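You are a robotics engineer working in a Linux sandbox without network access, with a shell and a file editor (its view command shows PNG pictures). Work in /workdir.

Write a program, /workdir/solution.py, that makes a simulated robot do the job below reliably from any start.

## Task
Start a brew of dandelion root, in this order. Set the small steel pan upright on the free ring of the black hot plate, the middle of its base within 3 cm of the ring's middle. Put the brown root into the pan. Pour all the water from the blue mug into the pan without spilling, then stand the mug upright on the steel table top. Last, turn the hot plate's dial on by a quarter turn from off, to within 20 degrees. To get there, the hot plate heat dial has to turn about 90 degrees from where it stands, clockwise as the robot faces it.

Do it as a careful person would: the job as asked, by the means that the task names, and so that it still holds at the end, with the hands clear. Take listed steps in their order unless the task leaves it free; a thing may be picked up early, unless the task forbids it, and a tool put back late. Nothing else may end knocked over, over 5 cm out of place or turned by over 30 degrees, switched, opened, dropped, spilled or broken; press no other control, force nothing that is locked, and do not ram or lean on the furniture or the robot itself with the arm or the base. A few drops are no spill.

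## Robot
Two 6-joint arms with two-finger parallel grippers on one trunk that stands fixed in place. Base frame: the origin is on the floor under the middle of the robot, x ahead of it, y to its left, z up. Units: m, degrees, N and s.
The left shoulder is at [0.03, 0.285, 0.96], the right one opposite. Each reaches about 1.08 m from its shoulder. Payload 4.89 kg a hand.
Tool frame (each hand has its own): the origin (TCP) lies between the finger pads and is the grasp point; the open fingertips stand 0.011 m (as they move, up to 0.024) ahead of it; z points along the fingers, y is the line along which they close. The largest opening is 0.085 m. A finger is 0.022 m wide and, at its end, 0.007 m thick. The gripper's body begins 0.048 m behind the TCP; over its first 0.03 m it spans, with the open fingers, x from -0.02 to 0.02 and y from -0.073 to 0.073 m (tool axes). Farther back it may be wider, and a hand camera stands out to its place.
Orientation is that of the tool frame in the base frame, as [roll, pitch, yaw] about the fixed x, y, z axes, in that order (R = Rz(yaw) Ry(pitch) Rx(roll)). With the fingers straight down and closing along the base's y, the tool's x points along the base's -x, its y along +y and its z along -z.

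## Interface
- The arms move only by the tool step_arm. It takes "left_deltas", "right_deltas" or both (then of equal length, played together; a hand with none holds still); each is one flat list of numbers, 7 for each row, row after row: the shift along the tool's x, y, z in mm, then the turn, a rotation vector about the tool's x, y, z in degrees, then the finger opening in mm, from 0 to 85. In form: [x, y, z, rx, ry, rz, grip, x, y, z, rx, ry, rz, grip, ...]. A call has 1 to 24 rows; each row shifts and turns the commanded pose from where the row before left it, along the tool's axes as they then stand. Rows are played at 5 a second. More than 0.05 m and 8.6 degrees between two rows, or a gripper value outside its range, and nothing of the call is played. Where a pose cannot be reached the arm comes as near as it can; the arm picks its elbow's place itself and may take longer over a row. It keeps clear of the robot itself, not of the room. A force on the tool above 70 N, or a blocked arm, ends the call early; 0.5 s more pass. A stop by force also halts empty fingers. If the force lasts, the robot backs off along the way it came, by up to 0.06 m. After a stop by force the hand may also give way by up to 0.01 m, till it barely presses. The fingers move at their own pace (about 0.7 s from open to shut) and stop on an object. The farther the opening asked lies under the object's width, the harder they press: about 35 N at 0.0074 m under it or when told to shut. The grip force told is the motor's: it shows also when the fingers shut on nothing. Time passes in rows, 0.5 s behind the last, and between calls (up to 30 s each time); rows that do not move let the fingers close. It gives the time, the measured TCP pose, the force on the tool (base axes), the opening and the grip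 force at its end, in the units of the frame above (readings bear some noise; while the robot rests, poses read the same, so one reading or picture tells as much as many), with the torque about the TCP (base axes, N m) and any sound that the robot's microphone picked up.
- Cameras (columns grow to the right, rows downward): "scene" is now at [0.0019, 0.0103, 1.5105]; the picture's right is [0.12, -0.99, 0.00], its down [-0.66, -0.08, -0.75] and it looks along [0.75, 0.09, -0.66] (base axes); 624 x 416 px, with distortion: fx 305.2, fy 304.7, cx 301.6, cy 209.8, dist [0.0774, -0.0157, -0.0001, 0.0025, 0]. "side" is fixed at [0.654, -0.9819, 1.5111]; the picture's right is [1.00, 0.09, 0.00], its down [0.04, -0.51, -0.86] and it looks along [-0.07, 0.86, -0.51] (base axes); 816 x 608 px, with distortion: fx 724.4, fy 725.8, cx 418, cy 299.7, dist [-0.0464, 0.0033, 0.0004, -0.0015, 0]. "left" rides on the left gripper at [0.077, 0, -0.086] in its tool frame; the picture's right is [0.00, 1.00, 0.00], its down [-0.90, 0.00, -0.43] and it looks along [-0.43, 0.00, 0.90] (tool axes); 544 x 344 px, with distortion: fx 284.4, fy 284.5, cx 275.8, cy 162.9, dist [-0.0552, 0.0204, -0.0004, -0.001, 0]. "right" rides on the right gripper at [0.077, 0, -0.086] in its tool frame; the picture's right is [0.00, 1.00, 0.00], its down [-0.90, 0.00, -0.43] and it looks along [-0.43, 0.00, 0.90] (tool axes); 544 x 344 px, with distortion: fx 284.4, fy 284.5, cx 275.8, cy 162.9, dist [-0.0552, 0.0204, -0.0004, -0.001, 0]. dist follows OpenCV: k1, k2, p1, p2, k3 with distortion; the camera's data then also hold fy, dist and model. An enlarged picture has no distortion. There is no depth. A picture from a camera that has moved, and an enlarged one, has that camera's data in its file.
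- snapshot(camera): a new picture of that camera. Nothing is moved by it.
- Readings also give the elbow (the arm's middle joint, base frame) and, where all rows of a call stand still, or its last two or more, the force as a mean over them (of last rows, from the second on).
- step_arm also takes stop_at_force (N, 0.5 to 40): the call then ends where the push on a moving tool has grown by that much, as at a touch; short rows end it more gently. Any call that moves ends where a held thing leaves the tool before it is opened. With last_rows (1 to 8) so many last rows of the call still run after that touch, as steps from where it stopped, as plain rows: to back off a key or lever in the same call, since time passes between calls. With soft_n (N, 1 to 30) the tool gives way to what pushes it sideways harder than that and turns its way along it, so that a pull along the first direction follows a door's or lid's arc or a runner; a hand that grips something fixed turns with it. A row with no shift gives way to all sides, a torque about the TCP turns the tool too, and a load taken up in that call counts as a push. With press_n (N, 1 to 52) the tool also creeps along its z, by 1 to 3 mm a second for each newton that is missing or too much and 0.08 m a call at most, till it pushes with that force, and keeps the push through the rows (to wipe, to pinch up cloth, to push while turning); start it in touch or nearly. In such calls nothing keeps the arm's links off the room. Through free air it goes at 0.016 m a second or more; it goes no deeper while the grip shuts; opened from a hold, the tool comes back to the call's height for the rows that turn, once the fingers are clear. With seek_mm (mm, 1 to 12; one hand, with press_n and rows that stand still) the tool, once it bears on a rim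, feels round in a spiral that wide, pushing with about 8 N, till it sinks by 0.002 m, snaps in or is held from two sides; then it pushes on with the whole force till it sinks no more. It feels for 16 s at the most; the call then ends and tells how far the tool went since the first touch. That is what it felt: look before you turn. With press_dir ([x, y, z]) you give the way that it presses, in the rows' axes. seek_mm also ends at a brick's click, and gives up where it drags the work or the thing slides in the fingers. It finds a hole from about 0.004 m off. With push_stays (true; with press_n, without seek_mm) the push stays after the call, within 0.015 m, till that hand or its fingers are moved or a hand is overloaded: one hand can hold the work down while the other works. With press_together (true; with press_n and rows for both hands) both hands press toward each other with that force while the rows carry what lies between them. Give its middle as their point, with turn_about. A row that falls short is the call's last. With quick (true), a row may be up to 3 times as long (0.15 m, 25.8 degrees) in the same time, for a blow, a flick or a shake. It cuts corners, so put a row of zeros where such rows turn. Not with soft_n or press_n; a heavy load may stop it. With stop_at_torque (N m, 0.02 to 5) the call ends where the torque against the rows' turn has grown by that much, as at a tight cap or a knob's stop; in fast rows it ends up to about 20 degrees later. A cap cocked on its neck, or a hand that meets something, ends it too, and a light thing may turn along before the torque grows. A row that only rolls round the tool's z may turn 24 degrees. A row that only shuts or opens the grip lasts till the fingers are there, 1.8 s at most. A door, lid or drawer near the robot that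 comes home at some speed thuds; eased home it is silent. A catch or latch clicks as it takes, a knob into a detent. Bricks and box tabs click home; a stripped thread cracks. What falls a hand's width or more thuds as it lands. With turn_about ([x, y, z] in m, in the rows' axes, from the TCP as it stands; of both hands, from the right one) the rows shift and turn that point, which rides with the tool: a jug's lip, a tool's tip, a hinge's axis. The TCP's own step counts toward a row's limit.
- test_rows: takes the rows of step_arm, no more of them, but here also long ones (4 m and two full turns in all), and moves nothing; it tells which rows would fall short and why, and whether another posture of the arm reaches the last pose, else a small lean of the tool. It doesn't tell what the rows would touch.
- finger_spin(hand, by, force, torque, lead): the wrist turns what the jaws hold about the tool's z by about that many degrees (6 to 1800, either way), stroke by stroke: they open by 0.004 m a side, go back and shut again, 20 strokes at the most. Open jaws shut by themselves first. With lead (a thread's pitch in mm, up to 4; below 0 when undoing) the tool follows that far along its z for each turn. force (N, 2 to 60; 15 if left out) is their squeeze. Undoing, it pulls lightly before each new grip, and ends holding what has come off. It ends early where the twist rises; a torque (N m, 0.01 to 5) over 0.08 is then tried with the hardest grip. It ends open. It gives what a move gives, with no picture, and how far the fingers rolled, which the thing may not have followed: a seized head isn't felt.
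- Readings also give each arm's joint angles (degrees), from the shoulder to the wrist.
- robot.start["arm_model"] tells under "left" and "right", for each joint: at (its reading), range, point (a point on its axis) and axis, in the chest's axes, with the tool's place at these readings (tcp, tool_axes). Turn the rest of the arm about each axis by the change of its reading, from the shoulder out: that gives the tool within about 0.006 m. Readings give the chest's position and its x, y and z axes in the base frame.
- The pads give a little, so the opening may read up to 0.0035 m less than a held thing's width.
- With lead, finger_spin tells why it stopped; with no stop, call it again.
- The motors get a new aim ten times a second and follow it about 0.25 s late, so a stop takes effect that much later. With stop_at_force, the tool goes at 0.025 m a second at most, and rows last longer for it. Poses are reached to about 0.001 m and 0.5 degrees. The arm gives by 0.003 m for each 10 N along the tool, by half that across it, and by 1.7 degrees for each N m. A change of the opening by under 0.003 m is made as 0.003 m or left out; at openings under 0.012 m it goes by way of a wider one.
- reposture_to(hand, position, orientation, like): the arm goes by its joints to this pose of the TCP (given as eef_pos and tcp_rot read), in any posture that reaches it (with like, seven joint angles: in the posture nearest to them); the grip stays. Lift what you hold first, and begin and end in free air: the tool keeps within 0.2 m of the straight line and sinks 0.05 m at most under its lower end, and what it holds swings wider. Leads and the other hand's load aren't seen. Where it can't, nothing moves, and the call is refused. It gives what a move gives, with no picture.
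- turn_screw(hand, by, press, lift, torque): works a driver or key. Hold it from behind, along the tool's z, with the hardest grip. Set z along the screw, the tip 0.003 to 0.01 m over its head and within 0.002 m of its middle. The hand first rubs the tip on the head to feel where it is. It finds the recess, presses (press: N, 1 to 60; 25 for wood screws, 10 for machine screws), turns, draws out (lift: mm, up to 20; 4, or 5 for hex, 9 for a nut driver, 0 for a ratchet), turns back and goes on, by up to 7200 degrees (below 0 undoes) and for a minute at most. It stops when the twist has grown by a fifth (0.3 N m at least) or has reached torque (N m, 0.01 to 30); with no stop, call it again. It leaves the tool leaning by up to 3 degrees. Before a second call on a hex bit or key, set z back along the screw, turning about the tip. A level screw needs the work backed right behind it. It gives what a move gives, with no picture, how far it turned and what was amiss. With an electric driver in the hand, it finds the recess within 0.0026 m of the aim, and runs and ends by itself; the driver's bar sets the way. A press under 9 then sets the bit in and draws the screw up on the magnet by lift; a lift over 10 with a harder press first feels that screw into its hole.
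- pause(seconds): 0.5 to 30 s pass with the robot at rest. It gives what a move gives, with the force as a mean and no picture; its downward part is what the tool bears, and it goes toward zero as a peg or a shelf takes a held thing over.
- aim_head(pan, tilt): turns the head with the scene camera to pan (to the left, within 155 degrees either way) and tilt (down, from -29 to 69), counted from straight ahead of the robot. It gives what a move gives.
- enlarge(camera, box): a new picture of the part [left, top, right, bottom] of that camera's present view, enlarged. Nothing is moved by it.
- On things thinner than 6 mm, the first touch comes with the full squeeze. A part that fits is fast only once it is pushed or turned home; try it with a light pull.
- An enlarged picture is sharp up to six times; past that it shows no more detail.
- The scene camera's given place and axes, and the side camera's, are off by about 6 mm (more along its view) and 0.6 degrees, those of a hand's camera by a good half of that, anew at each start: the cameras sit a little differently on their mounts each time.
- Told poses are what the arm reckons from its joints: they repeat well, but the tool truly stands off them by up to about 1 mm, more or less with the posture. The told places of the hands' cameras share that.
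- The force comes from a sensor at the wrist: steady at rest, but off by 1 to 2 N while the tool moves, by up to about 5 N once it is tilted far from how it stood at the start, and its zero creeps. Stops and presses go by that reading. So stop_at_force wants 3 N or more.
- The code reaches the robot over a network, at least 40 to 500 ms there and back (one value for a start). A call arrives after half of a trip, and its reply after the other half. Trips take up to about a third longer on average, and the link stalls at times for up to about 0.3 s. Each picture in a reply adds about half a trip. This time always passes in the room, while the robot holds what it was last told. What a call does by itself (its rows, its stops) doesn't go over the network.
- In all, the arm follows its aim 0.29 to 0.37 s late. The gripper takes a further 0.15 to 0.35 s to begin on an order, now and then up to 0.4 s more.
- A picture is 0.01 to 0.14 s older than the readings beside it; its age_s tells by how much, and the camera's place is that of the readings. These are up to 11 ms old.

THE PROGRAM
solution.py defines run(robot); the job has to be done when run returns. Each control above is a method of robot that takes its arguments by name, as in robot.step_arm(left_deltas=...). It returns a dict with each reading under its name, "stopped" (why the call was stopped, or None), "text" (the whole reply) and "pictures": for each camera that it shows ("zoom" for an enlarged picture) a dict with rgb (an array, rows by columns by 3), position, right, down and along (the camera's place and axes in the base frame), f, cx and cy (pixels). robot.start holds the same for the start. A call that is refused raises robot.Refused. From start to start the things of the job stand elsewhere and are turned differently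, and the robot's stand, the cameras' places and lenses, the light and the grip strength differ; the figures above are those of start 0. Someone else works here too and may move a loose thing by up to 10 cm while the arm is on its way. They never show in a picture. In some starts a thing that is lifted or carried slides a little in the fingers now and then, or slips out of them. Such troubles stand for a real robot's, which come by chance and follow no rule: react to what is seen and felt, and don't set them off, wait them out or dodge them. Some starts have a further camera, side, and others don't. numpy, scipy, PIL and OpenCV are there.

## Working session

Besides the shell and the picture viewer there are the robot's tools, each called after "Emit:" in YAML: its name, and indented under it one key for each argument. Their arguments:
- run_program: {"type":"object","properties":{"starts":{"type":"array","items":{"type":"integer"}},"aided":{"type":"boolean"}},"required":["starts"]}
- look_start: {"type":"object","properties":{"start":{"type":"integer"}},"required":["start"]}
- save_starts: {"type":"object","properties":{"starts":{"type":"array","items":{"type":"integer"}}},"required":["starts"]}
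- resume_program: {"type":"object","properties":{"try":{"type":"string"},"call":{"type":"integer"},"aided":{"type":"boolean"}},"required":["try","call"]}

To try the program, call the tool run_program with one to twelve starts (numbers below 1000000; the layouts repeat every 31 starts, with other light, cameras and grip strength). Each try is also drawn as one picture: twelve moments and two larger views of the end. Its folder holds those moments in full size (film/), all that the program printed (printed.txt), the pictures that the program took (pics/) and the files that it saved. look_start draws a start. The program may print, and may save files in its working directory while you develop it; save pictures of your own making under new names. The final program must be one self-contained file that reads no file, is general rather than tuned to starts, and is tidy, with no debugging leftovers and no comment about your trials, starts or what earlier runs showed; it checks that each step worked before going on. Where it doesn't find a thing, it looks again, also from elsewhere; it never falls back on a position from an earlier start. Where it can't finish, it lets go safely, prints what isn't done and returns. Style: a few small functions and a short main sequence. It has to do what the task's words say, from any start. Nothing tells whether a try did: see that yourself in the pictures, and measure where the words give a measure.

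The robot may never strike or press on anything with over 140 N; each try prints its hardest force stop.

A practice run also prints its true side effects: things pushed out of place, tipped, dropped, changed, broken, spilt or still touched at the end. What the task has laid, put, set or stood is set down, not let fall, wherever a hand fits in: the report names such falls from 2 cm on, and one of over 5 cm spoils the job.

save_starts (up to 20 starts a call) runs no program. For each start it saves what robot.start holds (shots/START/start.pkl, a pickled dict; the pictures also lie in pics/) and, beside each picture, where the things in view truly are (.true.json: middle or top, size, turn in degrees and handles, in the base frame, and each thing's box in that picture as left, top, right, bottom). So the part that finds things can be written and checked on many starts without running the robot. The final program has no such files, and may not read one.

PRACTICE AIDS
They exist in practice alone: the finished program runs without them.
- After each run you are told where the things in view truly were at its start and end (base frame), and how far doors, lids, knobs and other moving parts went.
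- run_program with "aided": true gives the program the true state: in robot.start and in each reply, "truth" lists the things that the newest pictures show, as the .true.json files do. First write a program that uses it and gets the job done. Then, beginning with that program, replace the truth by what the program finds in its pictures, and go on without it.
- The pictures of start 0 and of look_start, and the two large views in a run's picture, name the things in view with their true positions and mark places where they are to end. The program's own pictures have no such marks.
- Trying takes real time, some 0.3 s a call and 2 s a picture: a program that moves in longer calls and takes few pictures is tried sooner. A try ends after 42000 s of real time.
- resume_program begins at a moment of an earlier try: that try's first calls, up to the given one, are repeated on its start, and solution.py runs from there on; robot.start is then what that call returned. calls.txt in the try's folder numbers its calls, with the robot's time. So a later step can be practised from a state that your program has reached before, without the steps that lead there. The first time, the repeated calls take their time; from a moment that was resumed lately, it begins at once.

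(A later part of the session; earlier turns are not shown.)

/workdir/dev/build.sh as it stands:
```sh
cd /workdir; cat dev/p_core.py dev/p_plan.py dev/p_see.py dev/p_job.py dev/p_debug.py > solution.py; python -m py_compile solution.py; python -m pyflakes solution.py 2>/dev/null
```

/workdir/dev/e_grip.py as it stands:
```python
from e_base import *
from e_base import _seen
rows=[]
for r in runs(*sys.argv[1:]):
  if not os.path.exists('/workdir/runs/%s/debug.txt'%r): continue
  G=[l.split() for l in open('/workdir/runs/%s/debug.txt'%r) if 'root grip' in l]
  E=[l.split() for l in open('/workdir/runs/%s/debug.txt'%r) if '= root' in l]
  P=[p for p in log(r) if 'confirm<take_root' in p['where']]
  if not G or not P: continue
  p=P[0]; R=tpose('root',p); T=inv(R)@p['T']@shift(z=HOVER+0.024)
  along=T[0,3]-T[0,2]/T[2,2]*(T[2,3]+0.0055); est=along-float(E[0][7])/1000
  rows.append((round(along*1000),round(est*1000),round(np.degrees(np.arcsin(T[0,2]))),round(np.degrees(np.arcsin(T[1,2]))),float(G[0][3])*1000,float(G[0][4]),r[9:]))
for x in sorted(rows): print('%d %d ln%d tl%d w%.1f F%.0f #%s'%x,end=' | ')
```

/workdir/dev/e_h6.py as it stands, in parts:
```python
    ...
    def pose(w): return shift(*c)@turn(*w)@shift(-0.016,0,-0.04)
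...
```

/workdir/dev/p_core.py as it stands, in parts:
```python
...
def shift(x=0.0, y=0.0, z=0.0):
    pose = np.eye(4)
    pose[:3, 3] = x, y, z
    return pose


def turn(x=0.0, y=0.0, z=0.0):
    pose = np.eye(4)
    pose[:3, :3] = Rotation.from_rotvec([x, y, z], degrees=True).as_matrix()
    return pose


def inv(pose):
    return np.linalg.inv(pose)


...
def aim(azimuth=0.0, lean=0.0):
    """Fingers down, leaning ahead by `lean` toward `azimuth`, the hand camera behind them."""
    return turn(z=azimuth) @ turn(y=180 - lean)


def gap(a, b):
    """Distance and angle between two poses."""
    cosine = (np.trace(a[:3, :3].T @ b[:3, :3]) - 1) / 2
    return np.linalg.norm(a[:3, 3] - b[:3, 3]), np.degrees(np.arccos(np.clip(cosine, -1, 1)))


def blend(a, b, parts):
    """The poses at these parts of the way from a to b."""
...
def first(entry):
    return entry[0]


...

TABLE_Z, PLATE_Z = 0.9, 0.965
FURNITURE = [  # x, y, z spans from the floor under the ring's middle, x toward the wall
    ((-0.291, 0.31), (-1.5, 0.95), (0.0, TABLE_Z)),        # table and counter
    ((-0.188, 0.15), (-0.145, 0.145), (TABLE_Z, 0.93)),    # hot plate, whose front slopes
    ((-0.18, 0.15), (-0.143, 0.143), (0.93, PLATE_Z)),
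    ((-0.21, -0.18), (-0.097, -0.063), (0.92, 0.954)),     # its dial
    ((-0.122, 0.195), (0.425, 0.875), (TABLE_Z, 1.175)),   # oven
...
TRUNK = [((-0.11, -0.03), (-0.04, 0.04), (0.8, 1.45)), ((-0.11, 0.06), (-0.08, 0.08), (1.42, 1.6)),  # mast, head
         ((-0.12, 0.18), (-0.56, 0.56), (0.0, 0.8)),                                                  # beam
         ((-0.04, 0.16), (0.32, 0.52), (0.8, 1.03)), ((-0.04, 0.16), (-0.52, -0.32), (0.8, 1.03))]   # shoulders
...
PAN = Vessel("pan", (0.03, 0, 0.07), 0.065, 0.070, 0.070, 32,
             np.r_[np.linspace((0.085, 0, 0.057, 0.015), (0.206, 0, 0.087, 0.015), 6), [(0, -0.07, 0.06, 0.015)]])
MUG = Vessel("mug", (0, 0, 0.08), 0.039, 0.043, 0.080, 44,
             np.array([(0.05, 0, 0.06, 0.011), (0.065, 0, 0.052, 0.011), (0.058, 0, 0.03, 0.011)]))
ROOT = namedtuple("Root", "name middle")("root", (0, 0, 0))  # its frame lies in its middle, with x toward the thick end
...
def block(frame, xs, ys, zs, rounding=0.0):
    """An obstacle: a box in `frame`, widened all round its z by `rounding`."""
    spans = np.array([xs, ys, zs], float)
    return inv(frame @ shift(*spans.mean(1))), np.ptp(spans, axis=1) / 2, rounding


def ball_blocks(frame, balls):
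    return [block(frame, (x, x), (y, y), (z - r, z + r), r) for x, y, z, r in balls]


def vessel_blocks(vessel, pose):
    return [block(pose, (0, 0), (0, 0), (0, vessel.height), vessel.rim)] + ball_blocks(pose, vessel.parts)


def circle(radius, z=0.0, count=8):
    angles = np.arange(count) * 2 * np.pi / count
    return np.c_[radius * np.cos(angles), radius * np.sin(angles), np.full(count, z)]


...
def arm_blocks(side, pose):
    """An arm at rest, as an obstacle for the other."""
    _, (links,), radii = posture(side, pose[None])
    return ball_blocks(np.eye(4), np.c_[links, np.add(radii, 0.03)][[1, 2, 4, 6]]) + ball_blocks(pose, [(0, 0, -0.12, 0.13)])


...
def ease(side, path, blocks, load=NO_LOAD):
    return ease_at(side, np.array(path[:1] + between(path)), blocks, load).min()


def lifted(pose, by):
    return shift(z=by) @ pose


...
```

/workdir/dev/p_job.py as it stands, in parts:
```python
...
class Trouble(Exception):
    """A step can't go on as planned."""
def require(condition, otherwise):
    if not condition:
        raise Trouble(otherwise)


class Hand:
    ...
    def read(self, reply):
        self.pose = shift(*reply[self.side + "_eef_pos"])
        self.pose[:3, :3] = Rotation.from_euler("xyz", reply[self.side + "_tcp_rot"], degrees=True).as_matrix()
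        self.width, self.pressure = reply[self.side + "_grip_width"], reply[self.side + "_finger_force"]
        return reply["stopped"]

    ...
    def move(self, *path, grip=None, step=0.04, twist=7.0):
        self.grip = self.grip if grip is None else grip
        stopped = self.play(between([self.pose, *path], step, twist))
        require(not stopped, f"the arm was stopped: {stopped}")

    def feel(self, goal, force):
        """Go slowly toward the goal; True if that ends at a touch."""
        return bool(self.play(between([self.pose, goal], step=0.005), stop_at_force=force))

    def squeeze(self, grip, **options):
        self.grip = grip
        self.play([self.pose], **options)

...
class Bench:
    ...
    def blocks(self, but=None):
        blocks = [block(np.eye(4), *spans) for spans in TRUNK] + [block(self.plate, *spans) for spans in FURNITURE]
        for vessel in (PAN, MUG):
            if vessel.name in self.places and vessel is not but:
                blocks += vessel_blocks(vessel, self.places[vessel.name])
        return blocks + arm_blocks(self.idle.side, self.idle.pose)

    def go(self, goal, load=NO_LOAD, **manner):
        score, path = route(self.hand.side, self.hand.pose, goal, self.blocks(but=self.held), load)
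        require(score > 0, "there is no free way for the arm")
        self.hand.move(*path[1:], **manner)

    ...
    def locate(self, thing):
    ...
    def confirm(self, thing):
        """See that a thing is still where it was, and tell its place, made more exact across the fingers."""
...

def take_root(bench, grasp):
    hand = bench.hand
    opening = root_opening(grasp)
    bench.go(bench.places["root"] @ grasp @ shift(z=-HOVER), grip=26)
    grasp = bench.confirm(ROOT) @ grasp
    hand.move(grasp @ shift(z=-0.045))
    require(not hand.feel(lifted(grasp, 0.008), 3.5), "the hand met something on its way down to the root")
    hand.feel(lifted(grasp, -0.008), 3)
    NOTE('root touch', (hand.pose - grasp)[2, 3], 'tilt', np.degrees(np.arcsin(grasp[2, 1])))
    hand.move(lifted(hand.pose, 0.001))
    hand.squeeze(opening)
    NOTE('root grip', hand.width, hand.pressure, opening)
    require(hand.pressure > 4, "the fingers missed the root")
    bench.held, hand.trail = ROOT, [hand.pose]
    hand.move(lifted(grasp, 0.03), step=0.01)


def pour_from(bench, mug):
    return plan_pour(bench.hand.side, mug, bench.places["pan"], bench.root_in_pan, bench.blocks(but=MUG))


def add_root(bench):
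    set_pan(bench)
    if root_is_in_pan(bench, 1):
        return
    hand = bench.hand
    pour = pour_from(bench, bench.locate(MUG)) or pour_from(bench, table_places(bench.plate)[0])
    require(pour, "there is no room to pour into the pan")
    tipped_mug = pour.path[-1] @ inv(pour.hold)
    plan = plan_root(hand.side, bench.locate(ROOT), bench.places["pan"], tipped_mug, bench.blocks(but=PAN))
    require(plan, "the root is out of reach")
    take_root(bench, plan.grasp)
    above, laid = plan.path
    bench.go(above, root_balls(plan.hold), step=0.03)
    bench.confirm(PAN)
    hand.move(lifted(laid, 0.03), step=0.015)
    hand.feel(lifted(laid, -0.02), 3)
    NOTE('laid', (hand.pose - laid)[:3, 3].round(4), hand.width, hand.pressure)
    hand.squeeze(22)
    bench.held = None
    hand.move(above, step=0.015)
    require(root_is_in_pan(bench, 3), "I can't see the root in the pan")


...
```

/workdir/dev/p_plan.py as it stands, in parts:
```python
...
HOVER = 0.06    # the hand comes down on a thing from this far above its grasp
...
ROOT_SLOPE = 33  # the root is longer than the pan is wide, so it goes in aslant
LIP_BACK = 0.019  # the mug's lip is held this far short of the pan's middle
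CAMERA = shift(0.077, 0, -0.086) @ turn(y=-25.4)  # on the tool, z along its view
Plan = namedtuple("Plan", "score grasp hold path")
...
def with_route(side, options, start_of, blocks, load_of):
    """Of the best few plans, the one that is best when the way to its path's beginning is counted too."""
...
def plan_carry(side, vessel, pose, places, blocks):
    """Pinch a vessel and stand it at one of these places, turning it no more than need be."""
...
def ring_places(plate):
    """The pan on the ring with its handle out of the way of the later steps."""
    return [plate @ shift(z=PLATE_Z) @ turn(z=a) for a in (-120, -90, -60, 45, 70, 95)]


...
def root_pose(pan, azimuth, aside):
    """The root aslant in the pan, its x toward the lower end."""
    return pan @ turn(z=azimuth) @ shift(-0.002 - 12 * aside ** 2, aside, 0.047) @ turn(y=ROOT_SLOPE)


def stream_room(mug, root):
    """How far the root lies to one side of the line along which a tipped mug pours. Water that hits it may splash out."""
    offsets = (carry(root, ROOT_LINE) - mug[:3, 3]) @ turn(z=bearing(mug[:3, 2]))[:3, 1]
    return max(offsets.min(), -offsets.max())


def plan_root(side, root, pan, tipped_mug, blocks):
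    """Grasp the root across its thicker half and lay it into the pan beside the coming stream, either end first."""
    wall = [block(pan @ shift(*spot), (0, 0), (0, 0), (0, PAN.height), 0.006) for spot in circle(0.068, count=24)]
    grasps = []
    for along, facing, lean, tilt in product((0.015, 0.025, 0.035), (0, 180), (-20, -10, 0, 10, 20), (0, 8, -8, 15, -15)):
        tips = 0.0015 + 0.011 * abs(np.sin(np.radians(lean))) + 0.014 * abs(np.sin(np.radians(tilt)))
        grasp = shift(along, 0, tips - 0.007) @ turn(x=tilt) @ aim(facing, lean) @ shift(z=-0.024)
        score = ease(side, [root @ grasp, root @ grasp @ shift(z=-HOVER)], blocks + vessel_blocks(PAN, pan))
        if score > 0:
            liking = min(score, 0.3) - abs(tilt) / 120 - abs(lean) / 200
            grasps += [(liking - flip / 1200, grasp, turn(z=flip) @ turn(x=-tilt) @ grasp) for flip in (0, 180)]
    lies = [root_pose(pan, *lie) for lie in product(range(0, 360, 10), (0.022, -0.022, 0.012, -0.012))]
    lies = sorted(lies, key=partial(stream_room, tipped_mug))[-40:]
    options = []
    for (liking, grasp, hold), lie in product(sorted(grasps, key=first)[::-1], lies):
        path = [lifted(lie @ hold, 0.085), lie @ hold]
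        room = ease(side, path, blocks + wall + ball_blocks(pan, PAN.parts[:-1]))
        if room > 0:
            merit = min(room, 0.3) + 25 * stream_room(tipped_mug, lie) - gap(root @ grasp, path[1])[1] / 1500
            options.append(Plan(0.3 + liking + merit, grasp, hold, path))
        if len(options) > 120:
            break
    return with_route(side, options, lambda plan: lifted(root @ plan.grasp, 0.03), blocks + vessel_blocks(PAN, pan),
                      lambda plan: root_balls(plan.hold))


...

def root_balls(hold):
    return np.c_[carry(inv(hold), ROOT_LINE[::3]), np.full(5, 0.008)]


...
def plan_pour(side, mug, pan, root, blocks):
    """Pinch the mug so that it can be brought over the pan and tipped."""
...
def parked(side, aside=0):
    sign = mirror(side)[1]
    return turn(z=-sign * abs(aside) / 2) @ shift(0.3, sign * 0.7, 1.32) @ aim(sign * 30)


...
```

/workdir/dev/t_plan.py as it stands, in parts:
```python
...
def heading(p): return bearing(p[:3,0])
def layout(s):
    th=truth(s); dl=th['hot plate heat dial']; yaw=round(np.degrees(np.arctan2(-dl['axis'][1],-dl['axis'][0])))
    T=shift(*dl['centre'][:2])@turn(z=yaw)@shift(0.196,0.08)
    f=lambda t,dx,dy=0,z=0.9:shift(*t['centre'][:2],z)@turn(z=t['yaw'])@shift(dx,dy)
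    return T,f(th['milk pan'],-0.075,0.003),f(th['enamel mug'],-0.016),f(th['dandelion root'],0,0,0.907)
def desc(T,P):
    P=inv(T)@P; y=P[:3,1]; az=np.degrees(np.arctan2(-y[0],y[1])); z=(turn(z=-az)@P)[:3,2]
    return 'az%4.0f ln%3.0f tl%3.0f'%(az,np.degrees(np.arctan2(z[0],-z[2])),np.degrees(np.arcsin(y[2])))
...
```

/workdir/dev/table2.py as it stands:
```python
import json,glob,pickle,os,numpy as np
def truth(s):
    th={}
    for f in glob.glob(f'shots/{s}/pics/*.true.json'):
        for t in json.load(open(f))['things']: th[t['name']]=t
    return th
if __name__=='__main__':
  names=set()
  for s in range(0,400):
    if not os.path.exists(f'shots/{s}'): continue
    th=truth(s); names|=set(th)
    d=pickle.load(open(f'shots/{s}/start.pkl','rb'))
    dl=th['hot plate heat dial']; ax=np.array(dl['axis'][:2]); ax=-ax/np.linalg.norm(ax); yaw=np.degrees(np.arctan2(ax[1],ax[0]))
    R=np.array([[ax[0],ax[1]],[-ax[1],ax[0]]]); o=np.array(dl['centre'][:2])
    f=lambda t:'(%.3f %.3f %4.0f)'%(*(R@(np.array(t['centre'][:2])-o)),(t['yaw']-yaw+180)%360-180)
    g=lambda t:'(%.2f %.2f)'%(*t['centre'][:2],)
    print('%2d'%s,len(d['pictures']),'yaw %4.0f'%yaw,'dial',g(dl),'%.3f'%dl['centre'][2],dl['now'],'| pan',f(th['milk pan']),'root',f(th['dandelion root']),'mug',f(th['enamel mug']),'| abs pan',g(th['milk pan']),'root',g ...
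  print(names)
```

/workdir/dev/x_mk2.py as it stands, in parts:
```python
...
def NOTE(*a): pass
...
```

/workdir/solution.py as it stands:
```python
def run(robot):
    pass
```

```bash
cd /workdir && cat > dev/x_g2.sh <<'E'
cd /workdir
python - "$@" <<'P'
import sys
src=open('dev/p_core.py').read()+'\n\n'+open('dev/p_job.py').read().split('class Bench')[0]
src+='''
def run(robot):
    hands=[Hand(robot,s) for s in ('left','right')]
    hand=min(hands,key=lambda h:h.pose[2,3]); hand.grip=26
    P=hand.pose; out=[]
    for ask in (%s,):
        hand.squeeze(ask); o='%%s: %%.1f/%%.0f'%%(ask,hand.width*1000,hand.pressure)
        hand.read(robot.pause(seconds=1)); out.append(o+' %%.1f/%%.0f'%%(hand.width*1000,hand.pressure))
        hand.squeeze(26)
    print(' | '.join(out))
'''%sys.argv[1]
open('solution.py','w').write(src)
P
E
sh dev/x_g2.sh 12.5,12,11.5,11,10.5,10,9.5,9,8.5,8,7.5,7,6.5,6,5,3,0
```

```text
(no output)
```

Emit:
resume_program:
  try: "112_start110"
  call: 41

```text
start 110: the program ran to its end; ended at 168 s after 51 calls; force stops 0; side effects: root broken; picture: runs/119_start110/film.png
truly, at the start (base frame, m): milk pan middle [0.907, 0.086, 0.949], turned 180.0 degrees; hot plate top [0.865, -0.2, 0.965], turned -90.0 degrees; dandelion root middle [0.599, -0.06, 0.908], turned -85.0 degrees; enamel mug middle [0.648, 0.373, 0.94], turned 8.0 degrees; cooking table top top [0.874, 0.15, 0.9], turned -90.0 degrees; hot plate heat dial middle [0.669, -0.28, 0.937], turned to 210.0 degrees (shut 210.0, open 0.0)
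truly, at the end (base frame, m): milk pan middle [0.861, -0.133, 1.014], turned 91.0 degrees; dandelion root middle [0.604, -0.06, 0.908], turned -86.0 degrees; enamel mug middle [0.648, 0.373, 0.94], turned 8.0 degrees; cooking table top top [0.874, 0.15, 0.9], turned -90.0 degrees; hot plate heat dial middle [0.669, -0.28, 0.937], turned to 210.0 degrees (shut 210.0, open 0.0); hot plate middle [0.845, -0.2, 0.932], turned -90.0 degrees; mini oven timer dial middle [0.733, 0.268, 0.994], turned to -0.0 degrees (shut 0.0, open 270.0); mini oven temperature dial middle [0.733, 0.268, 1.092], turned to -0.0 degrees (shut 0.0, open 270.0)
truly, parts that move: hot plate heat dial turns from 210 (shut) to 0 (open) degrees: 210 at the start, 210 to 210 on the way, 210 at the end; mini oven timer dial turns from 0 (shut) to 270 (open) degrees: -0 at the start, -0 to -0 on the way, -0 at the end; mini oven temperature dial turns from 0 (shut) to 270 (open) degrees: -0 at the start, -0 to -0 on the way, -0 at the end
12.5: 12.7/0 12.7/0 | 12: 11.6/0 11.6/0 | 11.5: 11.6/0 11.6/0 | 11: 11.2/1 11.2/1 | 10.5: 11.2/1 11.2/0 | 10: 10.8/3 10.8/2 | 9.5: 10.8/4 10.8/3 | 9: 10.8/5 10.8/6 | 8.5: 10.8/6 10.8/6 | 8: 10.8/7 10.8/7 | 7.5: 9.7/18 9.7/18 | 7: 9.2/21 9.2/21 | 6.5: 9.2/9 9.2/10 | 6: 9.2/12 9.2/13 | 5: 8.4/26 8.4/25 | 3: 8.4/20 8.4/20 | 0: 6.4/40 6.0/39
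```

Emit:
resume_program:
  try: "112_start105"
  call: 41

```text
start 105: the program ran to its end; ended at 168 s after 51 calls; force stops 0; side effects: root broken; picture: runs/120_start105/film.png
truly, at the start (base frame, m): milk pan middle [0.806, 0.16, 0.949], turned 180.0 degrees; hot plate top [0.815, -0.15, 0.965], turned -90.0 degrees; dandelion root middle [0.586, -0.144, 0.908], turned 85.0 degrees; enamel mug middle [0.583, 0.103, 0.94], turned 0.0 degrees; cooking table top top [0.824, 0.2, 0.9], turned -90.0 degrees; hot plate heat dial middle [0.619, -0.23, 0.937], turned to 210.0 degrees (shut 210.0, open 0.0); mini oven temperature dial middle [0.683, 0.318, 1.092], turned to -0.0 degrees (shut 0.0, open 270.0); mini oven timer dial middle [0.683, 0.318, 0.994], turned to -0.0 degrees (shut 0.0, open 270.0)
truly, at the end (base frame, m): milk pan middle [0.815, -0.077, 1.014], turned 92.0 degrees; hot plate top [0.815, -0.15, 0.965], turned -90.0 degrees; dandelion root middle [0.591, -0.143, 0.907], turned 100.0 degrees; pan top [0.814, -0.152, 0.97], turned 92.0 degrees; enamel mug middle [0.583, 0.103, 0.94], turned 0.0 degrees; cooking table top top [0.824, 0.2, 0.9], turned -90.0 degrees; hot plate heat dial middle [0.619, -0.23, 0.937], turned to 210.0 degrees (shut 210.0, open 0.0); hot plate middle [0.795, -0.15, 0.932], turned -90.0 degrees
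truly, parts that move: hot plate heat dial turns from 210 (shut) to 0 (open) degrees: 210 at the start, 210 to 210 on the way, 210 at the end; mini oven temperature dial turns from 0 (shut) to 270 (open) degrees: -0 at the start, -0 to -0 on the way, -0 at the end; mini oven timer dial turns from 0 (shut) to 270 (open) degrees: -0 at the start, -0 to -0 on the way, -0 at the end
12.5: 12.0/0 12.0/0 | 12: 12.0/0 12.0/0 | 11.5: 11.2/0 11.2/0 | 11: 11.2/0 11.2/0 | 10.5: 9.9/0 9.9/0 | 10: 9.9/0 9.9/0 | 9.5: 9.9/0 9.9/0 | 9: 9.2/2 9.2/2 | 8.5: 9.2/3 9.2/4 | 8: 9.2/4 9.2/5 | 7.5: 9.2/5 9.2/6 | 7: 7.6/21 7.6/21 | 6.5: 6.9/24 6.9/24 | 6: 7.6/5 7.6/5 | 5: 7.6/10 7.6/10 | 3: 5.6/34 5.2/33 | 0: 0.0/33 0.0/34
```

```bash
cd /workdir/dev && python e_grip.py '05*' '06*' '07*' '08*' '09*' '10*' '112*' | tr '|' '\n' | awk '{print}' | sort -t F -k2 -n | tr '\n' '|'; echo; grep "dandelion" ../runs/112_start114/debug.txt
```

```text
 | 17 16 ln10 tl15 w8.7 F6 #114 | 19 19 ln20 tl-13 w9.2 F6 #74 | 17 19 ln20 tl0 w10.4 F8 #119 | 17 16 ln20 tl0 w10.7 F9 #82 | 20 19 ln20 tl8 w10.4 F9 #88 | 24 16 ln20 tl1 w11.2 F10 #117 | 14 16 ln20 tl0 w10.5 F11 #103 | 16 16 ln20 tl0 w10.4 F11 #108 | 16 16 ln20 tl0 w10.6 F11 #100 |13 15 ln20 tl0 w10.5 F11 #103 | 19 16 ln20 tl0 w10.8 F12 #77 | 42 35 ln0 tl0 w13.2 F12 #111 | 13 17 ln20 tl0 w10.4 F13 #79 | 14 15 ln20 tl0 w10.4 F13 #90 | 15 15 ln20 tl-1 w10.4 F13 #90 | 16 16 ln20 tl0 w10.9 F13 #97 | 22 18 ln20 tl0 w10.8 F13 #101 | 24 17 ln20 tl0 w11.2 F13 #81 | 27 24 ln0 tl0 w12.5 F13 #102 | 14 17 ln20 tl1 w10.4 F14 #85 | 17 17 ln20 tl0 w10.4 F14 #68 | 18 17 ln10 tl0 w11.1 F14 #80 | 19 18 ln20 tl0 w10.9 F14 #116 | 18 18 ln20 tl1 w10.2 F15 #99 | 18 19 ln20 tl0 w10.4 F15 #96 | 19 17 ln20 tl0 w10.8 F15 #120 | 19 18 ln20 tl0 w10.4 F15 #110 | 21 17 ln20 tl0 w10.8 F15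 #94 | 21 18 ln20 tl0 w10.7 F15 #71 | 16 17 ln20 tl0 w10.4 F16 #87 | 19 16 ln20 tl0 w10.9 F16 #95 | 21 17 ln20 tl0 w10.9 F16 #78 | 22 16 ln10 tl1 w11.6 F16 #89 | 31 34 ln0 tl0 w10.9 F16 #83 | 16 17 ln20 tl1 w10.4 F17 #107 | 22 18 ln20 tl0 w11.2 F17 #112 | 17 17 ln20 tl0 w10.5 F18 #118 | 20 18 ln20 tl0 w10.3 F18 #66 | 22 18 ln20 tl0 w10.7 F18 #93 | 24 26 ln0 tl8 w12.1 F18 #98 | 31 23 ln0 tl-15 w11.6 F18 #109 | 42 36 ln0 tl0 w12.0 F18 #104 | 14 17 ln20 tl0 w10.5 F19 #92 | 16 16 ln20 tl0 w9.7 F19 #110 | 20 18 ln20 tl0 w10.7 F19 #115 | 21 16 ln20 tl0 w10.4 F19 #75 | 23 17 ln20 tl0 w10.8 F19 #84 | 34 33 ln-10 tl0 w12.3 F19 #91 | 35 36 ln0 tl8 w11.2 F19 #98 | 35 36 ln0 tl8 w12.4 F19 #67 | 19 18 ln20 tl0 w10.8 F20 #73 | 21 16 ln10 tl0 w11.2 F20 #76 | 21 18 ln20 tl0 w10.8 F20 #113 | 16 15 ln20 tl1 w10.1 F21 #72 | 33 33 ln0 tl-15 w11.6 F21 #105 | 18 17 ln20 tl0 w10.0 F22 #86 | 20 16 ln20 tl0 w10.9 F22 #69 | 17 17 ln20 tl-14 w7.1 F23 #105 | 18 18 ln20 tl-7 w9.9 F25 #106 | 20 17 ln20 tl8 w9.5 F25 #70 |
      truth dandelion root (0.581, -0.127, 0.937, -101, 1) at play<move<take_root<add_root
      truth dandelion root (0.844, -0.193, 1.098, -107, 40) at play<move<go<add_root
      truth dandelion root (0.843, -0.192, 1.044, -107, 39) at play<move<add_root
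      truth dandelion root (0.846, -0.19, 1.01, -106, 61) at play<feel<add_root
```

```bash
cd /workdir/dev && cat t_plan.py; cat table.py | head -30
```

```text
import sys,time; sys.path.insert(0,'/workdir/dev')
exec(open('/workdir/dev/p_core.py').read()+open('/workdir/dev/p_plan.py').read())
from table2 import truth
def heading(p): return bearing(p[:3,0])
def layout(s):
    th=truth(s); dl=th['hot plate heat dial']; yaw=round(np.degrees(np.arctan2(-dl['axis'][1],-dl['axis'][0])))
    T=shift(*dl['centre'][:2])@turn(z=yaw)@shift(0.196,0.08)
    f=lambda t,dx,dy=0,z=0.9:shift(*t['centre'][:2],z)@turn(z=t['yaw'])@shift(dx,dy)
    return T,f(th['milk pan'],-0.075,0.003),f(th['enamel mug'],-0.016),f(th['dandelion root'],0,0,0.907)
def desc(T,P):
    P=inv(T)@P; y=P[:3,1]; az=np.degrees(np.arctan2(-y[0],y[1])); z=(turn(z=-az)@P)[:3,2]
    return 'az%4.0f ln%3.0f tl%3.0f'%(az,np.degrees(np.arctan2(z[0],-z[2])),np.degrees(np.arcsin(y[2])))
if __name__=='__main__':
  for s in (range(31) if len(sys.argv)<2 else map(int,sys.argv[1:])):
    t0=time.time()
    T,pan,mug,root=layout(s); B=[block(T,*f) for f in FURNITURE]+[block(np.eye(4),*f) for f in TRUNK]
    side='left' if T[1,3]>0 else 'right'
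    o={'left':'right','right':'left'}[side]; B+=arm_blocks(o,parked(o))
    p=plan_carry(side,PAN,pan,ring_places(T),B+vessel_blocks(MUG,mug)); line='%2d pan '%s
    if not p: print(line.replace(' tl  0','').replace(' tl -0',''),'NONE'); continue
    on=p.path[-1]@inv(p.hold); line+='%.2f at%4.0f%s ->%4.0f'%(p.score,np.degrees(np.arctan2(p.grasp[1,3],p.grasp[0,3])),desc(T,pan@p.grasp)[6:12],heading(inv(T)@on))
    m0=plan_pour(side,mug,on,None,B); M0=m0.path[-1]@inv(m0.hold); line='%2d pre %.2f az%4.0f'%(s,m0.score,bearing(M0[:3,2]))
    r=plan_root(side,root,on,M0,B+vessel_blocks(MUG,mug)); laid=r.path[-1]@inv(r.hold) if r else on
    line+=' | root '+('%.2f%s at %.0f'%(r.score,desc(T,root@r.grasp)[6:],1000*(r.hold@shift(z=0.024))[0,3]) if r else 'NONE')
    m=plan_pour(side,mug,on,inv(on)@laid,B)
    if m:
        M=m.path[-1]@inv(m.hold); lip=carry(M,circle(.043,.08,360)); lip=lip[lip[:,2].argmin()]; F=shift(*lip)@turn(z=bearing(M[:3,2])); R=inv(F)@laid; B_=carry(R,ROOT_LINE)
        line+=' off %.0f az %.0f clear %.0f'%((inv(laid)@on)[1,3]*1000,bearing(M[:3,2]),1000*stream_room(M,laid))
    line+=' | mug '+('%.2f'%(m.score) if m else 'NONE')
    if not m or m.score<0.3:
        c=plan_carry(side,MUG,mug,table_places(T),B+vessel_blocks(PAN,on)); 
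        if c: m=plan_pour(side,c.path[-1]@inv(c.hold),on,inv(on)@laid,B); line+=' STAGE %.2f %s then %.2f'%(c.score,desc(T,mug@c.grasp),m.score)
        else: line+=' STAGE NONE'
    #line+=' | dial %.2f'%ease(side,[dial_pose(T,a) for a in(-45,0,45)],B[:1]+B[4:]+vessel_blocks(PAN,on)+vessel_blocks(MUG,mug))
    print(line.replace(' tl  0','').replace(' tl -0',''),'%.0fs'%(time.time()-t0),flush=True)
import json,glob,pickle,os
for s in range(0,200):
    if not os.path.exists(f'shots/{s}'): continue
    th={}
    for f in glob.glob(f'shots/{s}/pics/*.true.json'):
        for t in json.load(open(f))['things']: th[t['name']]=t
    d=pickle.load(open(f'shots/{s}/start.pkl','rb'))
    print('==',s,list(d['pictures']),d['head pan, tilt'],d['left_eef_pos'],d['right_eef_pos'],d['chest position'],d['pictures']['scene']['position'], d['pictures']['scene']['f'],d['pictures']['left']['f'])
    for n,t in th.items():
        if 'oven temp' in n: continue
        print('   ',n,{k:v for k,v in t.items() if k not in('name','box','moves','tilt','shut_open')})
```

Emit:
resume_program:
  try: "112_start110"
  call: 0

```text
refused: call: 1 to 103 in that try
```

```bash
cd /workdir/dev && cat > t_root.py <<'E'
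from t_plan import *
for s in (range(31) if len(sys.argv)<2 else map(int,sys.argv[1:])):
    T,pan,mug,root=layout(s); B=[block(T,*f) for f in FURNITURE]+[block(np.eye(4),*f) for f in TRUNK]
    side='left' if T[1,3]>0 else 'right'
    o={'left':'right','right':'left'}[side]; B+=arm_blocks(o,parked(o))
    p=plan_carry(side,PAN,pan,ring_places(T),B+vessel_blocks(MUG,mug)); on=p.path[-1]@inv(p.hold)
    m0=plan_pour(side,mug,on,None,B); M0=m0.path[-1]@inv(m0.hold)
    r=plan_root(side,root,on,M0,B+vessel_blocks(MUG,mug)); l=inv(T)@root; lm=inv(T)@mug
    print(s,'root %.3f %.3f %4.0f mug %.2f %.2f'%(*l[:2,3],heading(l),*lm[:2,3]),('%.2f%s at %.0f clear %.0f'%(r.score,desc(T,root@r.grasp)[6:],1000*(r.hold@shift(z=0.024))[0,3],1000*stream_room(M0,r.path[-1]@inv(r.hold))) if r else 'NONE').replace(' tl  0','').replace(' tl -0',''),flush=True)
E
(python t_root.py $(seq 0 15) > /tmp/a.txt & python t_root.py $(seq 16 30) > /tmp/b.txt; wait); cat /tmp/a.txt /tmp/b.txt
```

```text
Traceback (most recent call last):
  File "/workdir/dev/t_root.py", line 3, in <module>
    T,pan,mug,root=layout(s); B=[block(T,*f) for f in FURNITURE]+[block(np.eye(4),*f) for f in TRUNK]
                   ~~~~~~^^^
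  File "/workdir/dev/t_plan.py", line 6, in layout
    th=truth(s); dl=th['hot plate heat dial']; yaw=round(np.degrees(np.arctan2(-dl['axis'][1],-dl['axis'][0])))
                    ~~^^^^^^^^^^^^^^^^^^^^^^^
KeyError: 'hot plate heat dial'
Traceback (most recent call last):
  File "/workdir/dev/t_root.py", line 3, in <module>
    T,pan,mug,root=layout(s); B=[block(T,*f) for f in FURNITURE]+[block(np.eye(4),*f) for f in TRUNK]
                   ~~~~~~^^^
  File "/workdir/dev/t_plan.py", line 6, in layout
    th=truth(s); dl=th['hot plate heat dial']; yaw=round(np.degrees(np.arctan2(-dl['axis'][1],-dl['axis'][0])))
                    ~~^^^^^^^^^^^^^^^^^^^^^^^
KeyError: 'hot plate heat dial'
```

```bash
cd /workdir && (python dev/t_root.py $(seq 0 15) > /tmp/a.txt & python dev/t_root.py $(seq 16 30) > /tmp/b.txt; wait); cat /tmp/a.txt /tmp/b.txt
```

```text
0 root -0.264 0.086  -99 mug -0.21 0.53 1.37 ln-10 at 15 clear 35
1 root -0.235 0.170   90 mug -0.21 0.35 1.64 ln  0 at -35 clear 45
2 root -0.231 0.238 -106 mug -0.20 0.58 1.70 ln-20 at 15 clear 45
3 root -0.246 0.221 -122 mug -0.22 0.47 1.70 ln-20 at 15 clear 45
4 root -0.262 0.238   76 mug -0.20 0.43 1.67 ln-20 at 15 clear 45
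5 root -0.228 0.086 -105 mug -0.21 0.35 1.75 ln  0 tl -8 at -25 clear 45
6 root -0.255 0.123  -82 mug -0.18 0.51 1.59 ln-20 at 15 clear 45
7 root -0.206 0.223 -162 mug -0.20 0.50 1.67 ln-20 at 15 clear 45
8 root -0.249 0.098  -95 mug -0.22 0.52 1.61 ln 20 at 15 clear 45
9 root -0.271 0.063  -90 mug -0.21 0.35 1.70 ln  0 at -35 clear 45
10 root -0.211 0.211 -135 mug -0.21 0.41 1.63 ln-20 at 15 clear 45
11 root -0.244 0.162   91 mug -0.22 0.38 1.67 ln-20 at 15 clear 45
12 root -0.229 0.006   85 mug -0.25 0.25 1.63 ln-21 tl 15 at 15 clear 45
13 root -0.245 0.050   80 mug -0.21 0.50 1.67 ln-20 at 15 clear 45
14 root -0.247 0.203   55 mug -0.25 0.56 1.64 ln-20 at 15 clear 45
15 root -0.239 0.335  131 mug -0.23 0.47 1.70 ln-20 at 15 clear 45
16 root -0.238 0.062   66 mug -0.20 0.51 1.49 ln-20 at 15 clear 35
17 root -0.266 0.140  -85 mug -0.23 0.57 1.73 ln  0 at -35 clear 45
18 root -0.251 0.123  -95 mug -0.22 0.54 1.70 ln-20 at 15 clear 45
19 root -0.177 0.235  -34 mug -0.21 0.54 1.66 ln-20 at 15 clear 45
20 root -0.251 0.361  -57 mug -0.19 0.54 1.58 ln 20 at 15 clear 45
21 root -0.235 0.073 -100 mug -0.19 0.54 1.67 ln 20 tl  8 at 15 clear 45
22 root -0.247 0.298  -54 mug -0.22 0.43 1.58 ln-20 at 15 clear 45
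23 root -0.248 0.231  129 mug -0.21 0.35 1.70 ln-20 at 15 clear 45
24 root -0.250 0.208  105 mug -0.21 0.43 1.62 ln-20 at 15 clear 45
25 root -0.251 -0.033  -60 mug -0.22 0.47 1.69 ln-20 at 15 clear 45
26 root -0.233 0.016  -74 mug -0.17 0.36 1.60 ln-20 tl -8 at 15 clear 45
27 root -0.276 0.090   92 mug -0.21 0.35 1.69 ln-20 at 15 clear 45
28 root -0.134 0.240  -90 mug -0.23 0.50 1.69 ln-20 at 15 clear 45
29 root -0.167 0.172 -179 mug -0.18 0.54 1.67 ln 10 at -35 clear 45
30 root -0.250 0.241   94 mug -0.21 0.51 1.42 ln-10 at 15 clear 35
```

```bash
cd /workdir && cp dev/p_plan.py dev/old_plan112.py && cp dev/p_job.py dev/old_job112.py && python - <<'E'
s=open('dev/p_plan.py').read()
s=s.replace("""    for along, facing, lean, tilt in product((0.015, 0.025, 0.035), (0, 180), (-20, -10, 0, 10, 20), (0, 8, -8, 15, -15)):""",
"""    for facing, lean, tilt in product((0, 180), (-20, -10, 0, 10, 20), (0, 8, -8, 15, -15)):""")
s=s.replace("grasp = shift(along, 0, tips - 0.007)","grasp = shift(0.015, 0, tips - 0.007)")
s=s.replace("shift(-0.002 - 12 * aside ** 2, aside, 0.047)","shift(-0.006 - 12 * aside ** 2, aside, 0.047)")
open('dev/p_plan.py','w').write(s)
s=open('dev/t_root.py').read()
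s=s.replace("""'%.2f%s at %.0f clear %.0f'%(r.score,""","""'%.2f room %.2f%s at %.0f clear %.0f'%(r.score,ease(side,r.path,B+[block(on @ shift(*spot), (0, 0), (0, 0), (0, PAN.height), 0.006) for spot in circle(0.068, count=24)]),""").replace("'root %.3f %.3f %4.0f mug %.2f %.2f'%(*l[:2,3],heading(l),*lm[:2,3]),","")
open('dev/t_root.py','w').write(s)
E
(python dev/t_root.py $(seq 0 15) > /tmp/a.txt & python dev/t_root.py $(seq 16 30) > /tmp/b.txt; wait); cat /tmp/a.txt /tmp/b.txt | tr '\n' '|'
```

```text
0 1.38 room 0.00 ln  0 at 15 clear 35|1 1.62 room 0.28 ln 20 at 15 clear 35|2 1.71 room 0.11 ln-20 at 15 clear 45|3 1.71 room 0.11 ln-20 at 15 clear 45|4 1.67 room 0.09 ln-20 at 15 clear 45|5 1.60 room 0.18 ln 21 tl 15 at 15 clear 45|6 1.62 room 0.10 ln 20 at 15 clear 45|7 1.67 room 0.09 ln-20 at 15 clear 45|8 1.63 room 0.10 ln-20 at 15 clear 45|9 1.56 room 0.28 ln-20 at 15 clear 35|10 1.66 room 0.10 ln-20 at 15 clear 45|11 1.70 room 0.10 ln-20 at 15 clear 45|12 1.66 room 0.20 ln-21 tl 15 at 15 clear 45|13 1.69 room 0.10 ln-20 at 15 clear 45|14 1.67 room 0.10 ln-20 at 15 clear 45|15 1.71 room 0.11 ln 20 at 15 clear 45|16 1.50 room 0.25 ln 20 at 15 clear 35|17 1.47 room 0.15 ln-10 at 15 clear 35|18 1.71 room 0.11 ln-20 at 15 clear 45|19 1.66 room 0.09 ln-20 at 15 clear 45|20 1.61 room 0.10 ln-20 at 15 clear 45|21 1.67 room 0.14 ln 20 tl  8 at 15 clear 45|22 1.61 room 0.10 ln-20 at 15 clear 45|23 1.71 room 0.11 ln-20 at 15 clear 45|24 1.61 room 0.09 ln-20 at 15 clear 45|25 1.70 room 0.11 ln-20 at 15 clear 45|26 1.60 room 0.14 ln-20 tl -8 at 15 clear 45|27 1.69 room 0.09 ln-20 at 15 clear 45|28 1.69 room 0.09 ln-20 at 15 clear 45|29 1.44 room 0.27 ln 21 tl-15 at -15 clear 45|30 1.46 room 0.15 ln-10 at 15 clear 35|
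```

```bash
cd /workdir && python - <<'E'
s=open('dev/p_plan.py').read()
a=s.index('def plan_root('); b=s.index('def root_balls')
s=s[:a]+'''def root_grasps(side, root, blocks, tilts=(0,)):
    """The grasps across the root's thicker half for which there is room, as (liking, grasp), the best first."""
    found = []
    for facing, lean, tilt in product((0, 180), (-20, -10, 0, 10, 20), tilts):
        tips = 0.0015 + 0.011 * abs(np.sin(np.radians(lean))) + 0.014 * abs(np.sin(np.radians(tilt)))
        grasp = shift(0.015, 0, tips - 0.007) @ turn(x=tilt) @ aim(facing, lean) @ shift(z=-0.024)
        score = ease(side, [root @ grasp, root @ grasp @ shift(z=-HOVER)], blocks)
        if score > 0.22:
            found.append((min(score, 0.3) - abs(lean) / 200 - abs(tilt) / 300, grasp))
    return sorted(found, key=first, reverse=True)


def plan_root(side, root, pan, tipped_mug, blocks):
    """Grasp the root and lay it into the pan beside the coming stream, either end first."""
    around, options = blocks + vessel_blocks(PAN, pan), []
    wall = [block(pan @ shift(*spot), (0, 0), (0, 0), (0, PAN.height), 0.006) for spot in circle(0.068, count=24)]
    lies = [root_pose(pan, *lie) for lie in product(range(0, 360, 10), (0.022, -0.022, 0.012, -0.012))]
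    lies = sorted(lies, key=partial(stream_room, tipped_mug))[-40:]
    for (liking, grasp), flip, lie in product(root_grasps(side, root, around), (0, 180), lies):
        hold = turn(z=flip) @ grasp
        path = [lifted(lie @ hold, 0.085), lie @ hold]
        room = ease(side, path, blocks + wall + ball_blocks(pan, PAN.parts[:-1]))
        if room > 0.05:
            merit = min(room, 0.3) + 25 * stream_room(tipped_mug, lie) - gap(root @ grasp, path[1])[1] / 1500
            options.append(Plan(0.3 + liking + merit - flip / 1200, grasp, hold, path))
    return with_route(side, options, lambda plan: lifted(root @ plan.grasp, 0.03), around, lambda plan: root_balls(plan.hold))


'''+s[b:]
s=s.replace("LIP_BACK = 0.019","ROOT_GRIP = 6.7  # mm; some 4 mm under the root's width, which holds it without breaking it\nLIP_BACK = 0.019")
open('dev/p_plan.py','w').write(s)
s=open('dev/p_job.py').read()
a=s.index('def take_root('); b=s.index('def pour_from')
s=s[:a]+'''def straddle_root(bench, grasp):
    """Bring the fingers down on both sides of the root, till they touch the table."""
    hand = bench.hand
    bench.go(bench.places["root"] @ grasp @ shift(z=-HOVER), grip=26)
    grasp = bench.confirm(ROOT) @ grasp
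    hand.move(grasp @ shift(z=-0.045))
    require(not hand.feel(lifted(grasp, 0.008), 3.5), "the hand met something on its way down to the root")
    hand.feel(lifted(grasp, -0.008), 3)
    NOTE('root touch', (hand.pose - grasp)[2, 3], 'tilt', np.degrees(np.arcsin(grasp[2, 1])))
    hand.move(lifted(hand.pose, 0.001))


def free_root(bench):
    """Find the root. Where it lies too close to something for an upright grasp, draw it out with slanting fingers."""
    hand, root = bench.hand, bench.locate(ROOT)
    if root_grasps(hand.side, root, bench.blocks()):
        return root
    for _, grasp in root_grasps(hand.side, root, bench.blocks(), (10, -10, 15, -15, 22, -22)):
        drawn = root @ shift(y=np.copysign(0.028, -grasp[1, 2]))
        if (inv(bench.plate) @ drawn)[0, 3] > TABLE_EDGE + 0.015:
            straddle_root(bench, grasp)
            hand.squeeze(16)
            hand.move(drawn @ inv(root) @ hand.pose, step=0.007)
            hand.squeeze(26)
            hand.move(hand.pose @ shift(z=-HOVER), step=0.015)
            bench.places["root"] = drawn
            return bench.locate(ROOT)
    raise Trouble("the root is out of reach")


def take_root(bench, grasp):
    hand = bench.hand
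    straddle_root(bench, grasp)
    hand.squeeze(ROOT_GRIP)
    NOTE('root grip', hand.width, hand.pressure)
    require(hand.pressure > 4, "the fingers missed the root")
    bench.held, hand.trail = ROOT, [hand.pose]
    hand.move(lifted(hand.pose, 0.03), step=0.01)


'''+s[b:]
s=s.replace("plan_root(hand.side, bench.locate(ROOT),","plan_root(hand.side, free_root(bench),")
open('dev/p_job.py','w').write(s)
s=open('dev/p_core.py').read()
s=s.replace("TABLE_Z, PLATE_Z = 0.9, 0.965","TABLE_Z, PLATE_Z, TABLE_EDGE = 0.9, 0.965, -0.291").replace("    ((-0.291, 0.31), (-1.5, 0.95), (0.0, TABLE_Z)),        # table","    ((TABLE_EDGE, 0.31), (-1.5, 0.95), (0.0, TABLE_Z)),    # table")
open('dev/p_core.py','w').write(s)
s=open('dev/t_root.py').read()
s=s.replace("    r=plan_root(","""    A=B+vessel_blocks(MUG,mug)+vessel_blocks(PAN,on); t0=time.time()
    if not root_grasps(side,root,A):
        g=root_grasps(side,root,A,(10,-10,15,-15,22,-22))[0][1]; x0=(inv(T)@root)[0,3]; print('DRAW',desc(T,root@g)[6:],end=' '); root=root@shift(y=np.copysign(0.024,-g[1,2])); print('%.3f>%.3f'%(x0,(inv(T)@root)[0,3]),end=' ')
    r=plan_root(""").replace(",flush=True",",'%.0fs'%(time.time()-t0),flush=True")
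open('dev/t_root.py','w').write(s)
E
(python dev/t_root.py $(seq 0 15) > /tmp/a.txt & python dev/t_root.py $(seq 16 30) > /tmp/b.txt; wait); cat /tmp/a.txt /tmp/b.txt | sed 's/ at 15//; s/clear /c/; s/room /r/' | tr '\n' '|'; echo; grep -h "truth \(enamel\|dandelion\)" runs/*/debug.txt | grep -v "take_root\|add_root\|pour_water\|stand_mug" | head; grep -h "seems to have" runs/*/debug.txt | sort | uniq -c
```

```text
0 1.71 r0.22 ln-10 at -15 c45 1s|1 1.77 r0.29 ln  0 at -15 c45 1s|2 1.75 r0.29 ln  0 at -15 c45 1s|3 1.76 r0.29 ln  0 at -15 c45 1s|4 1.79 r0.29 ln  0 at -15 c45 1s|DRAW  ln  0 tl 10 -0.228>-0.251 5 1.84 r0.31 ln  0 at -15 c45 1s|6 1.85 r0.31 ln  0 at -15 c45 1s|7 1.78 r0.29 ln  0 at -15 c45 1s|8 1.84 r0.31 ln  0 at -15 c45 1s|9 1.83 r0.29 ln  0 at -15 c45 1s|10 1.82 r0.31 ln  0 at -15 c45 1s|11 1.77 r0.31 ln  0 at -15 c45 1s|DRAW  ln  0 tl-15 -0.229>-0.253 12 1.78 r0.29 ln  0 at -15 c45 1s|13 1.72 r0.31 ln  0 at -15 c45 1s|14 1.81 r0.31 ln  0 at -15 c45 2s|15 1.75 r0.29 ln  0 at -15 c45 1s|16 1.54 r0.09 ln-20 at -15 c45 0s|17 1.85 r0.31 ln  0 at -15 c45 1s|18 1.75 r0.29 ln  0 at -15 c45 1s|19 1.80 r0.29 ln  0 at -15 c45 1s|20 1.85 r0.31 ln  0 at -15 c45 1s|DRAW  ln  0 tl 10 -0.235>-0.259 21 1.75 r0.29 ln  0 at -15 c45 1s|22 1.85 r0.31 ln  0 at -15 c45 1s|23 1.75 r0.29 ln  0 at -15 c45 1s|24 1.84 r0.29 ln  0 at -15 c45 1s|25 1.77 r0.29 ln  0 at -15 c45 1s|DRAW  ln  0 tl 10 -0.233>-0.256 26 1.84 r0.29 ln  0 at -15 c45 1s|27 1.84 r0.29 ln  0 at -15 c45 1s|28 1.76 r0.29 ln  0 at -15 c45 1s|DRAW  ln-11 tl 22 -0.167>-0.167 29 1.33 r0.24 ln-20 at -15 c45 1s|30 1.84 r0.29 ln  0 at -15 c45 1s|
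      truth enamel mug (0.679, -0.196, 0.97, -122, 2) at play<move<pinch
      truth enamel mug (0.473, -0.496, 1.118, -104, 2) at play<move<go<carry
      truth enamel mug (0.406, -0.751, 1.118, -85, 2) at play<move<go<carry
      truth enamel mug (0.39, -0.746, 1.094, -92, 48) at play<move
      truth enamel mug (0.39, -0.746, 1.091, -93, 53) at play<move
      truth enamel mug (0.391, -0.746, 1.092, -94, 58) at play<move
      truth enamel mug (0.392, -0.747, 1.091, -96, 63) at play<move
      truth enamel mug (0.394, -0.747, 1.091, -97, 68) at play<move
      truth enamel mug (0.397, -0.748, 1.091, -99, 73) at play<move
      truth enamel mug (0.399, -0.749, 1.09, -101, 78) at play<move
      1 the mug seems to have been moved.
      4 the mug seems to have been moved. I'll try again.
     20 the pan seems to have been moved. I'll try again.
```

```bash
cd /workdir && python - <<'E'
s=open('dev/p_plan.py').read()
s=s.replace("def root_grasps(side, root, blocks, tilts=(0,)):","def root_grasps(side, root, blocks, alongs=(0.015,), tilts=(0,)):")
s=s.replace("    for facing, lean, tilt in product((0, 180), (-20, -10, 0, 10, 20), tilts):","    for along, facing, lean, tilt in product(alongs, (0, 180), (-20, -10, 0, 10, 20), tilts):")
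s=s.replace("grasp = shift(0.015, 0, tips - 0.007)","grasp = shift(along, 0, tips - 0.007)")
s=s.replace("- abs(lean) / 200 - abs(tilt) / 300, grasp))","- abs(lean) / 200 - abs(tilt) / 200 - along, grasp))")
s=s.replace("merit - flip / 1200","merit - flip / 500")
s=s.replace('''def plan_root(side''','''def plan_draw(side, root, plate, blocks):
    """A slanting grasp that fits where an upright one doesn't, and the place in the open to which it slides the root."""
    for (_, grasp), by in product(root_grasps(side, root, blocks, (0.015, 0.04), (10, -10, 15, -15, 22, -22)), (0.032, 0.02)):
        drawn = root @ shift(y=np.copysign(by, -grasp[1, 2]))
        if (inv(plate) @ drawn)[0, 3] > TABLE_EDGE + 0.02:
            return grasp, drawn
    return None, None


def plan_root(side''')
open('dev/p_plan.py','w').write(s)
s=open('dev/p_job.py').read()
a=s.index('    for _, grasp in root_grasps('); b=s.index('def take_root')
s=s[:a]+'''    grasp, drawn = plan_draw(hand.side, root, bench.plate, bench.blocks())
    require(grasp is not None, "the root is out of reach")
    straddle_root(bench, grasp)
    hand.squeeze(17)
    hand.move(drawn @ inv(root) @ hand.pose, step=0.007)
    hand.squeeze(26)
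    hand.move(hand.pose @ shift(z=-HOVER), step=0.015)
    bench.places["root"] = drawn
    return bench.locate(ROOT)


'''+s[b:]
open('dev/p_job.py','w').write(s)
s=open('dev/t_root.py').read()
s=s.replace("g=root_grasps(side,root,A,(10,-10,15,-15,22,-22))[0][1];","g,dr=plan_draw(side,root,T,A);").replace("root=root@shift(y=np.copysign(0.024,-g[1,2]))","root=blend(root,dr,[0.9])[0]; print(round(g[0,3],3),end=' ')")
open('dev/t_root.py','w').write(s)
E
(python dev/t_root.py $(seq 0 15) > /tmp/a.txt & python dev/t_root.py $(seq 16 30) > /tmp/b.txt; wait); cat /tmp/a.txt /tmp/b.txt | sed 's/ at 15//; s/clear /c/; s/room /r/' | tr '\n' '|'
```

```text
0 1.49 r0.22 ln-10 at -15 c45 1s|1 1.60 r0.28 ln 20 c35 1s|2 1.70 r0.11 ln 20 c45 1s|3 1.69 r0.11 ln-20 c45 1s|4 1.65 r0.09 ln 20 c45 1s|DRAW  ln  0 tl 10 0.015 -0.228>-0.256 5 1.62 r0.10 ln 20 c45 1s|6 1.62 r0.31 ln  0 at -15 c45 1s|7 1.66 r0.09 ln-20 c45 1s|8 1.62 r0.10 ln 20 c45 1s|9 1.61 r0.29 ln  0 at -15 c45 1s|10 1.18 r0.10 ln 20 c45 1s|11 1.68 r0.10 ln 20 c45 1s|DRAW  ln  0 tl-15 0.015 -0.229>-0.258 12 1.68 r0.11 ln-20 c45 1s|13 1.68 r0.10 ln-20 c45 1s|14 1.65 r0.10 ln 20 c45 2s|15 1.70 r0.11 ln 20 c45 1s|16 1.49 r0.25 ln 20 c35 0s|17 1.62 r0.31 ln  0 at -15 c45 1s|18 1.70 r0.11 ln-20 c45 1s|19 1.64 r0.09 ln 20 c45 1s|20 1.63 r0.31 ln  0 at -15 c45 1s|DRAW  ln  0 tl 10 0.015 -0.235>-0.263 21 1.67 r0.09 ln-20 c45 1s|22 1.63 r0.31 ln  0 at -15 c45 1s|23 1.70 r0.11 ln-20 c45 0s|24 1.61 r0.29 ln  0 at -15 c45 1s|25 1.69 r0.11 ln 20 c45 1s|DRAW  ln  0 tl 10 0.015 -0.233>-0.261 26 1.61 r0.29 ln  0 at -15 c45 1s|27 1.67 r0.09 ln-20 c45 1s|28 1.67 r0.09 ln-20 c45 1s|DRAW  ln  0 tl 10 0.04 -0.167>-0.168 29 1.08 r0.26 ln-10 at -15 c45 2s|30 1.62 r0.29 ln  0 at -15 c45 1s|
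```

```bash
cd /workdir && sh dev/build.sh
```

```text
(no output)
```

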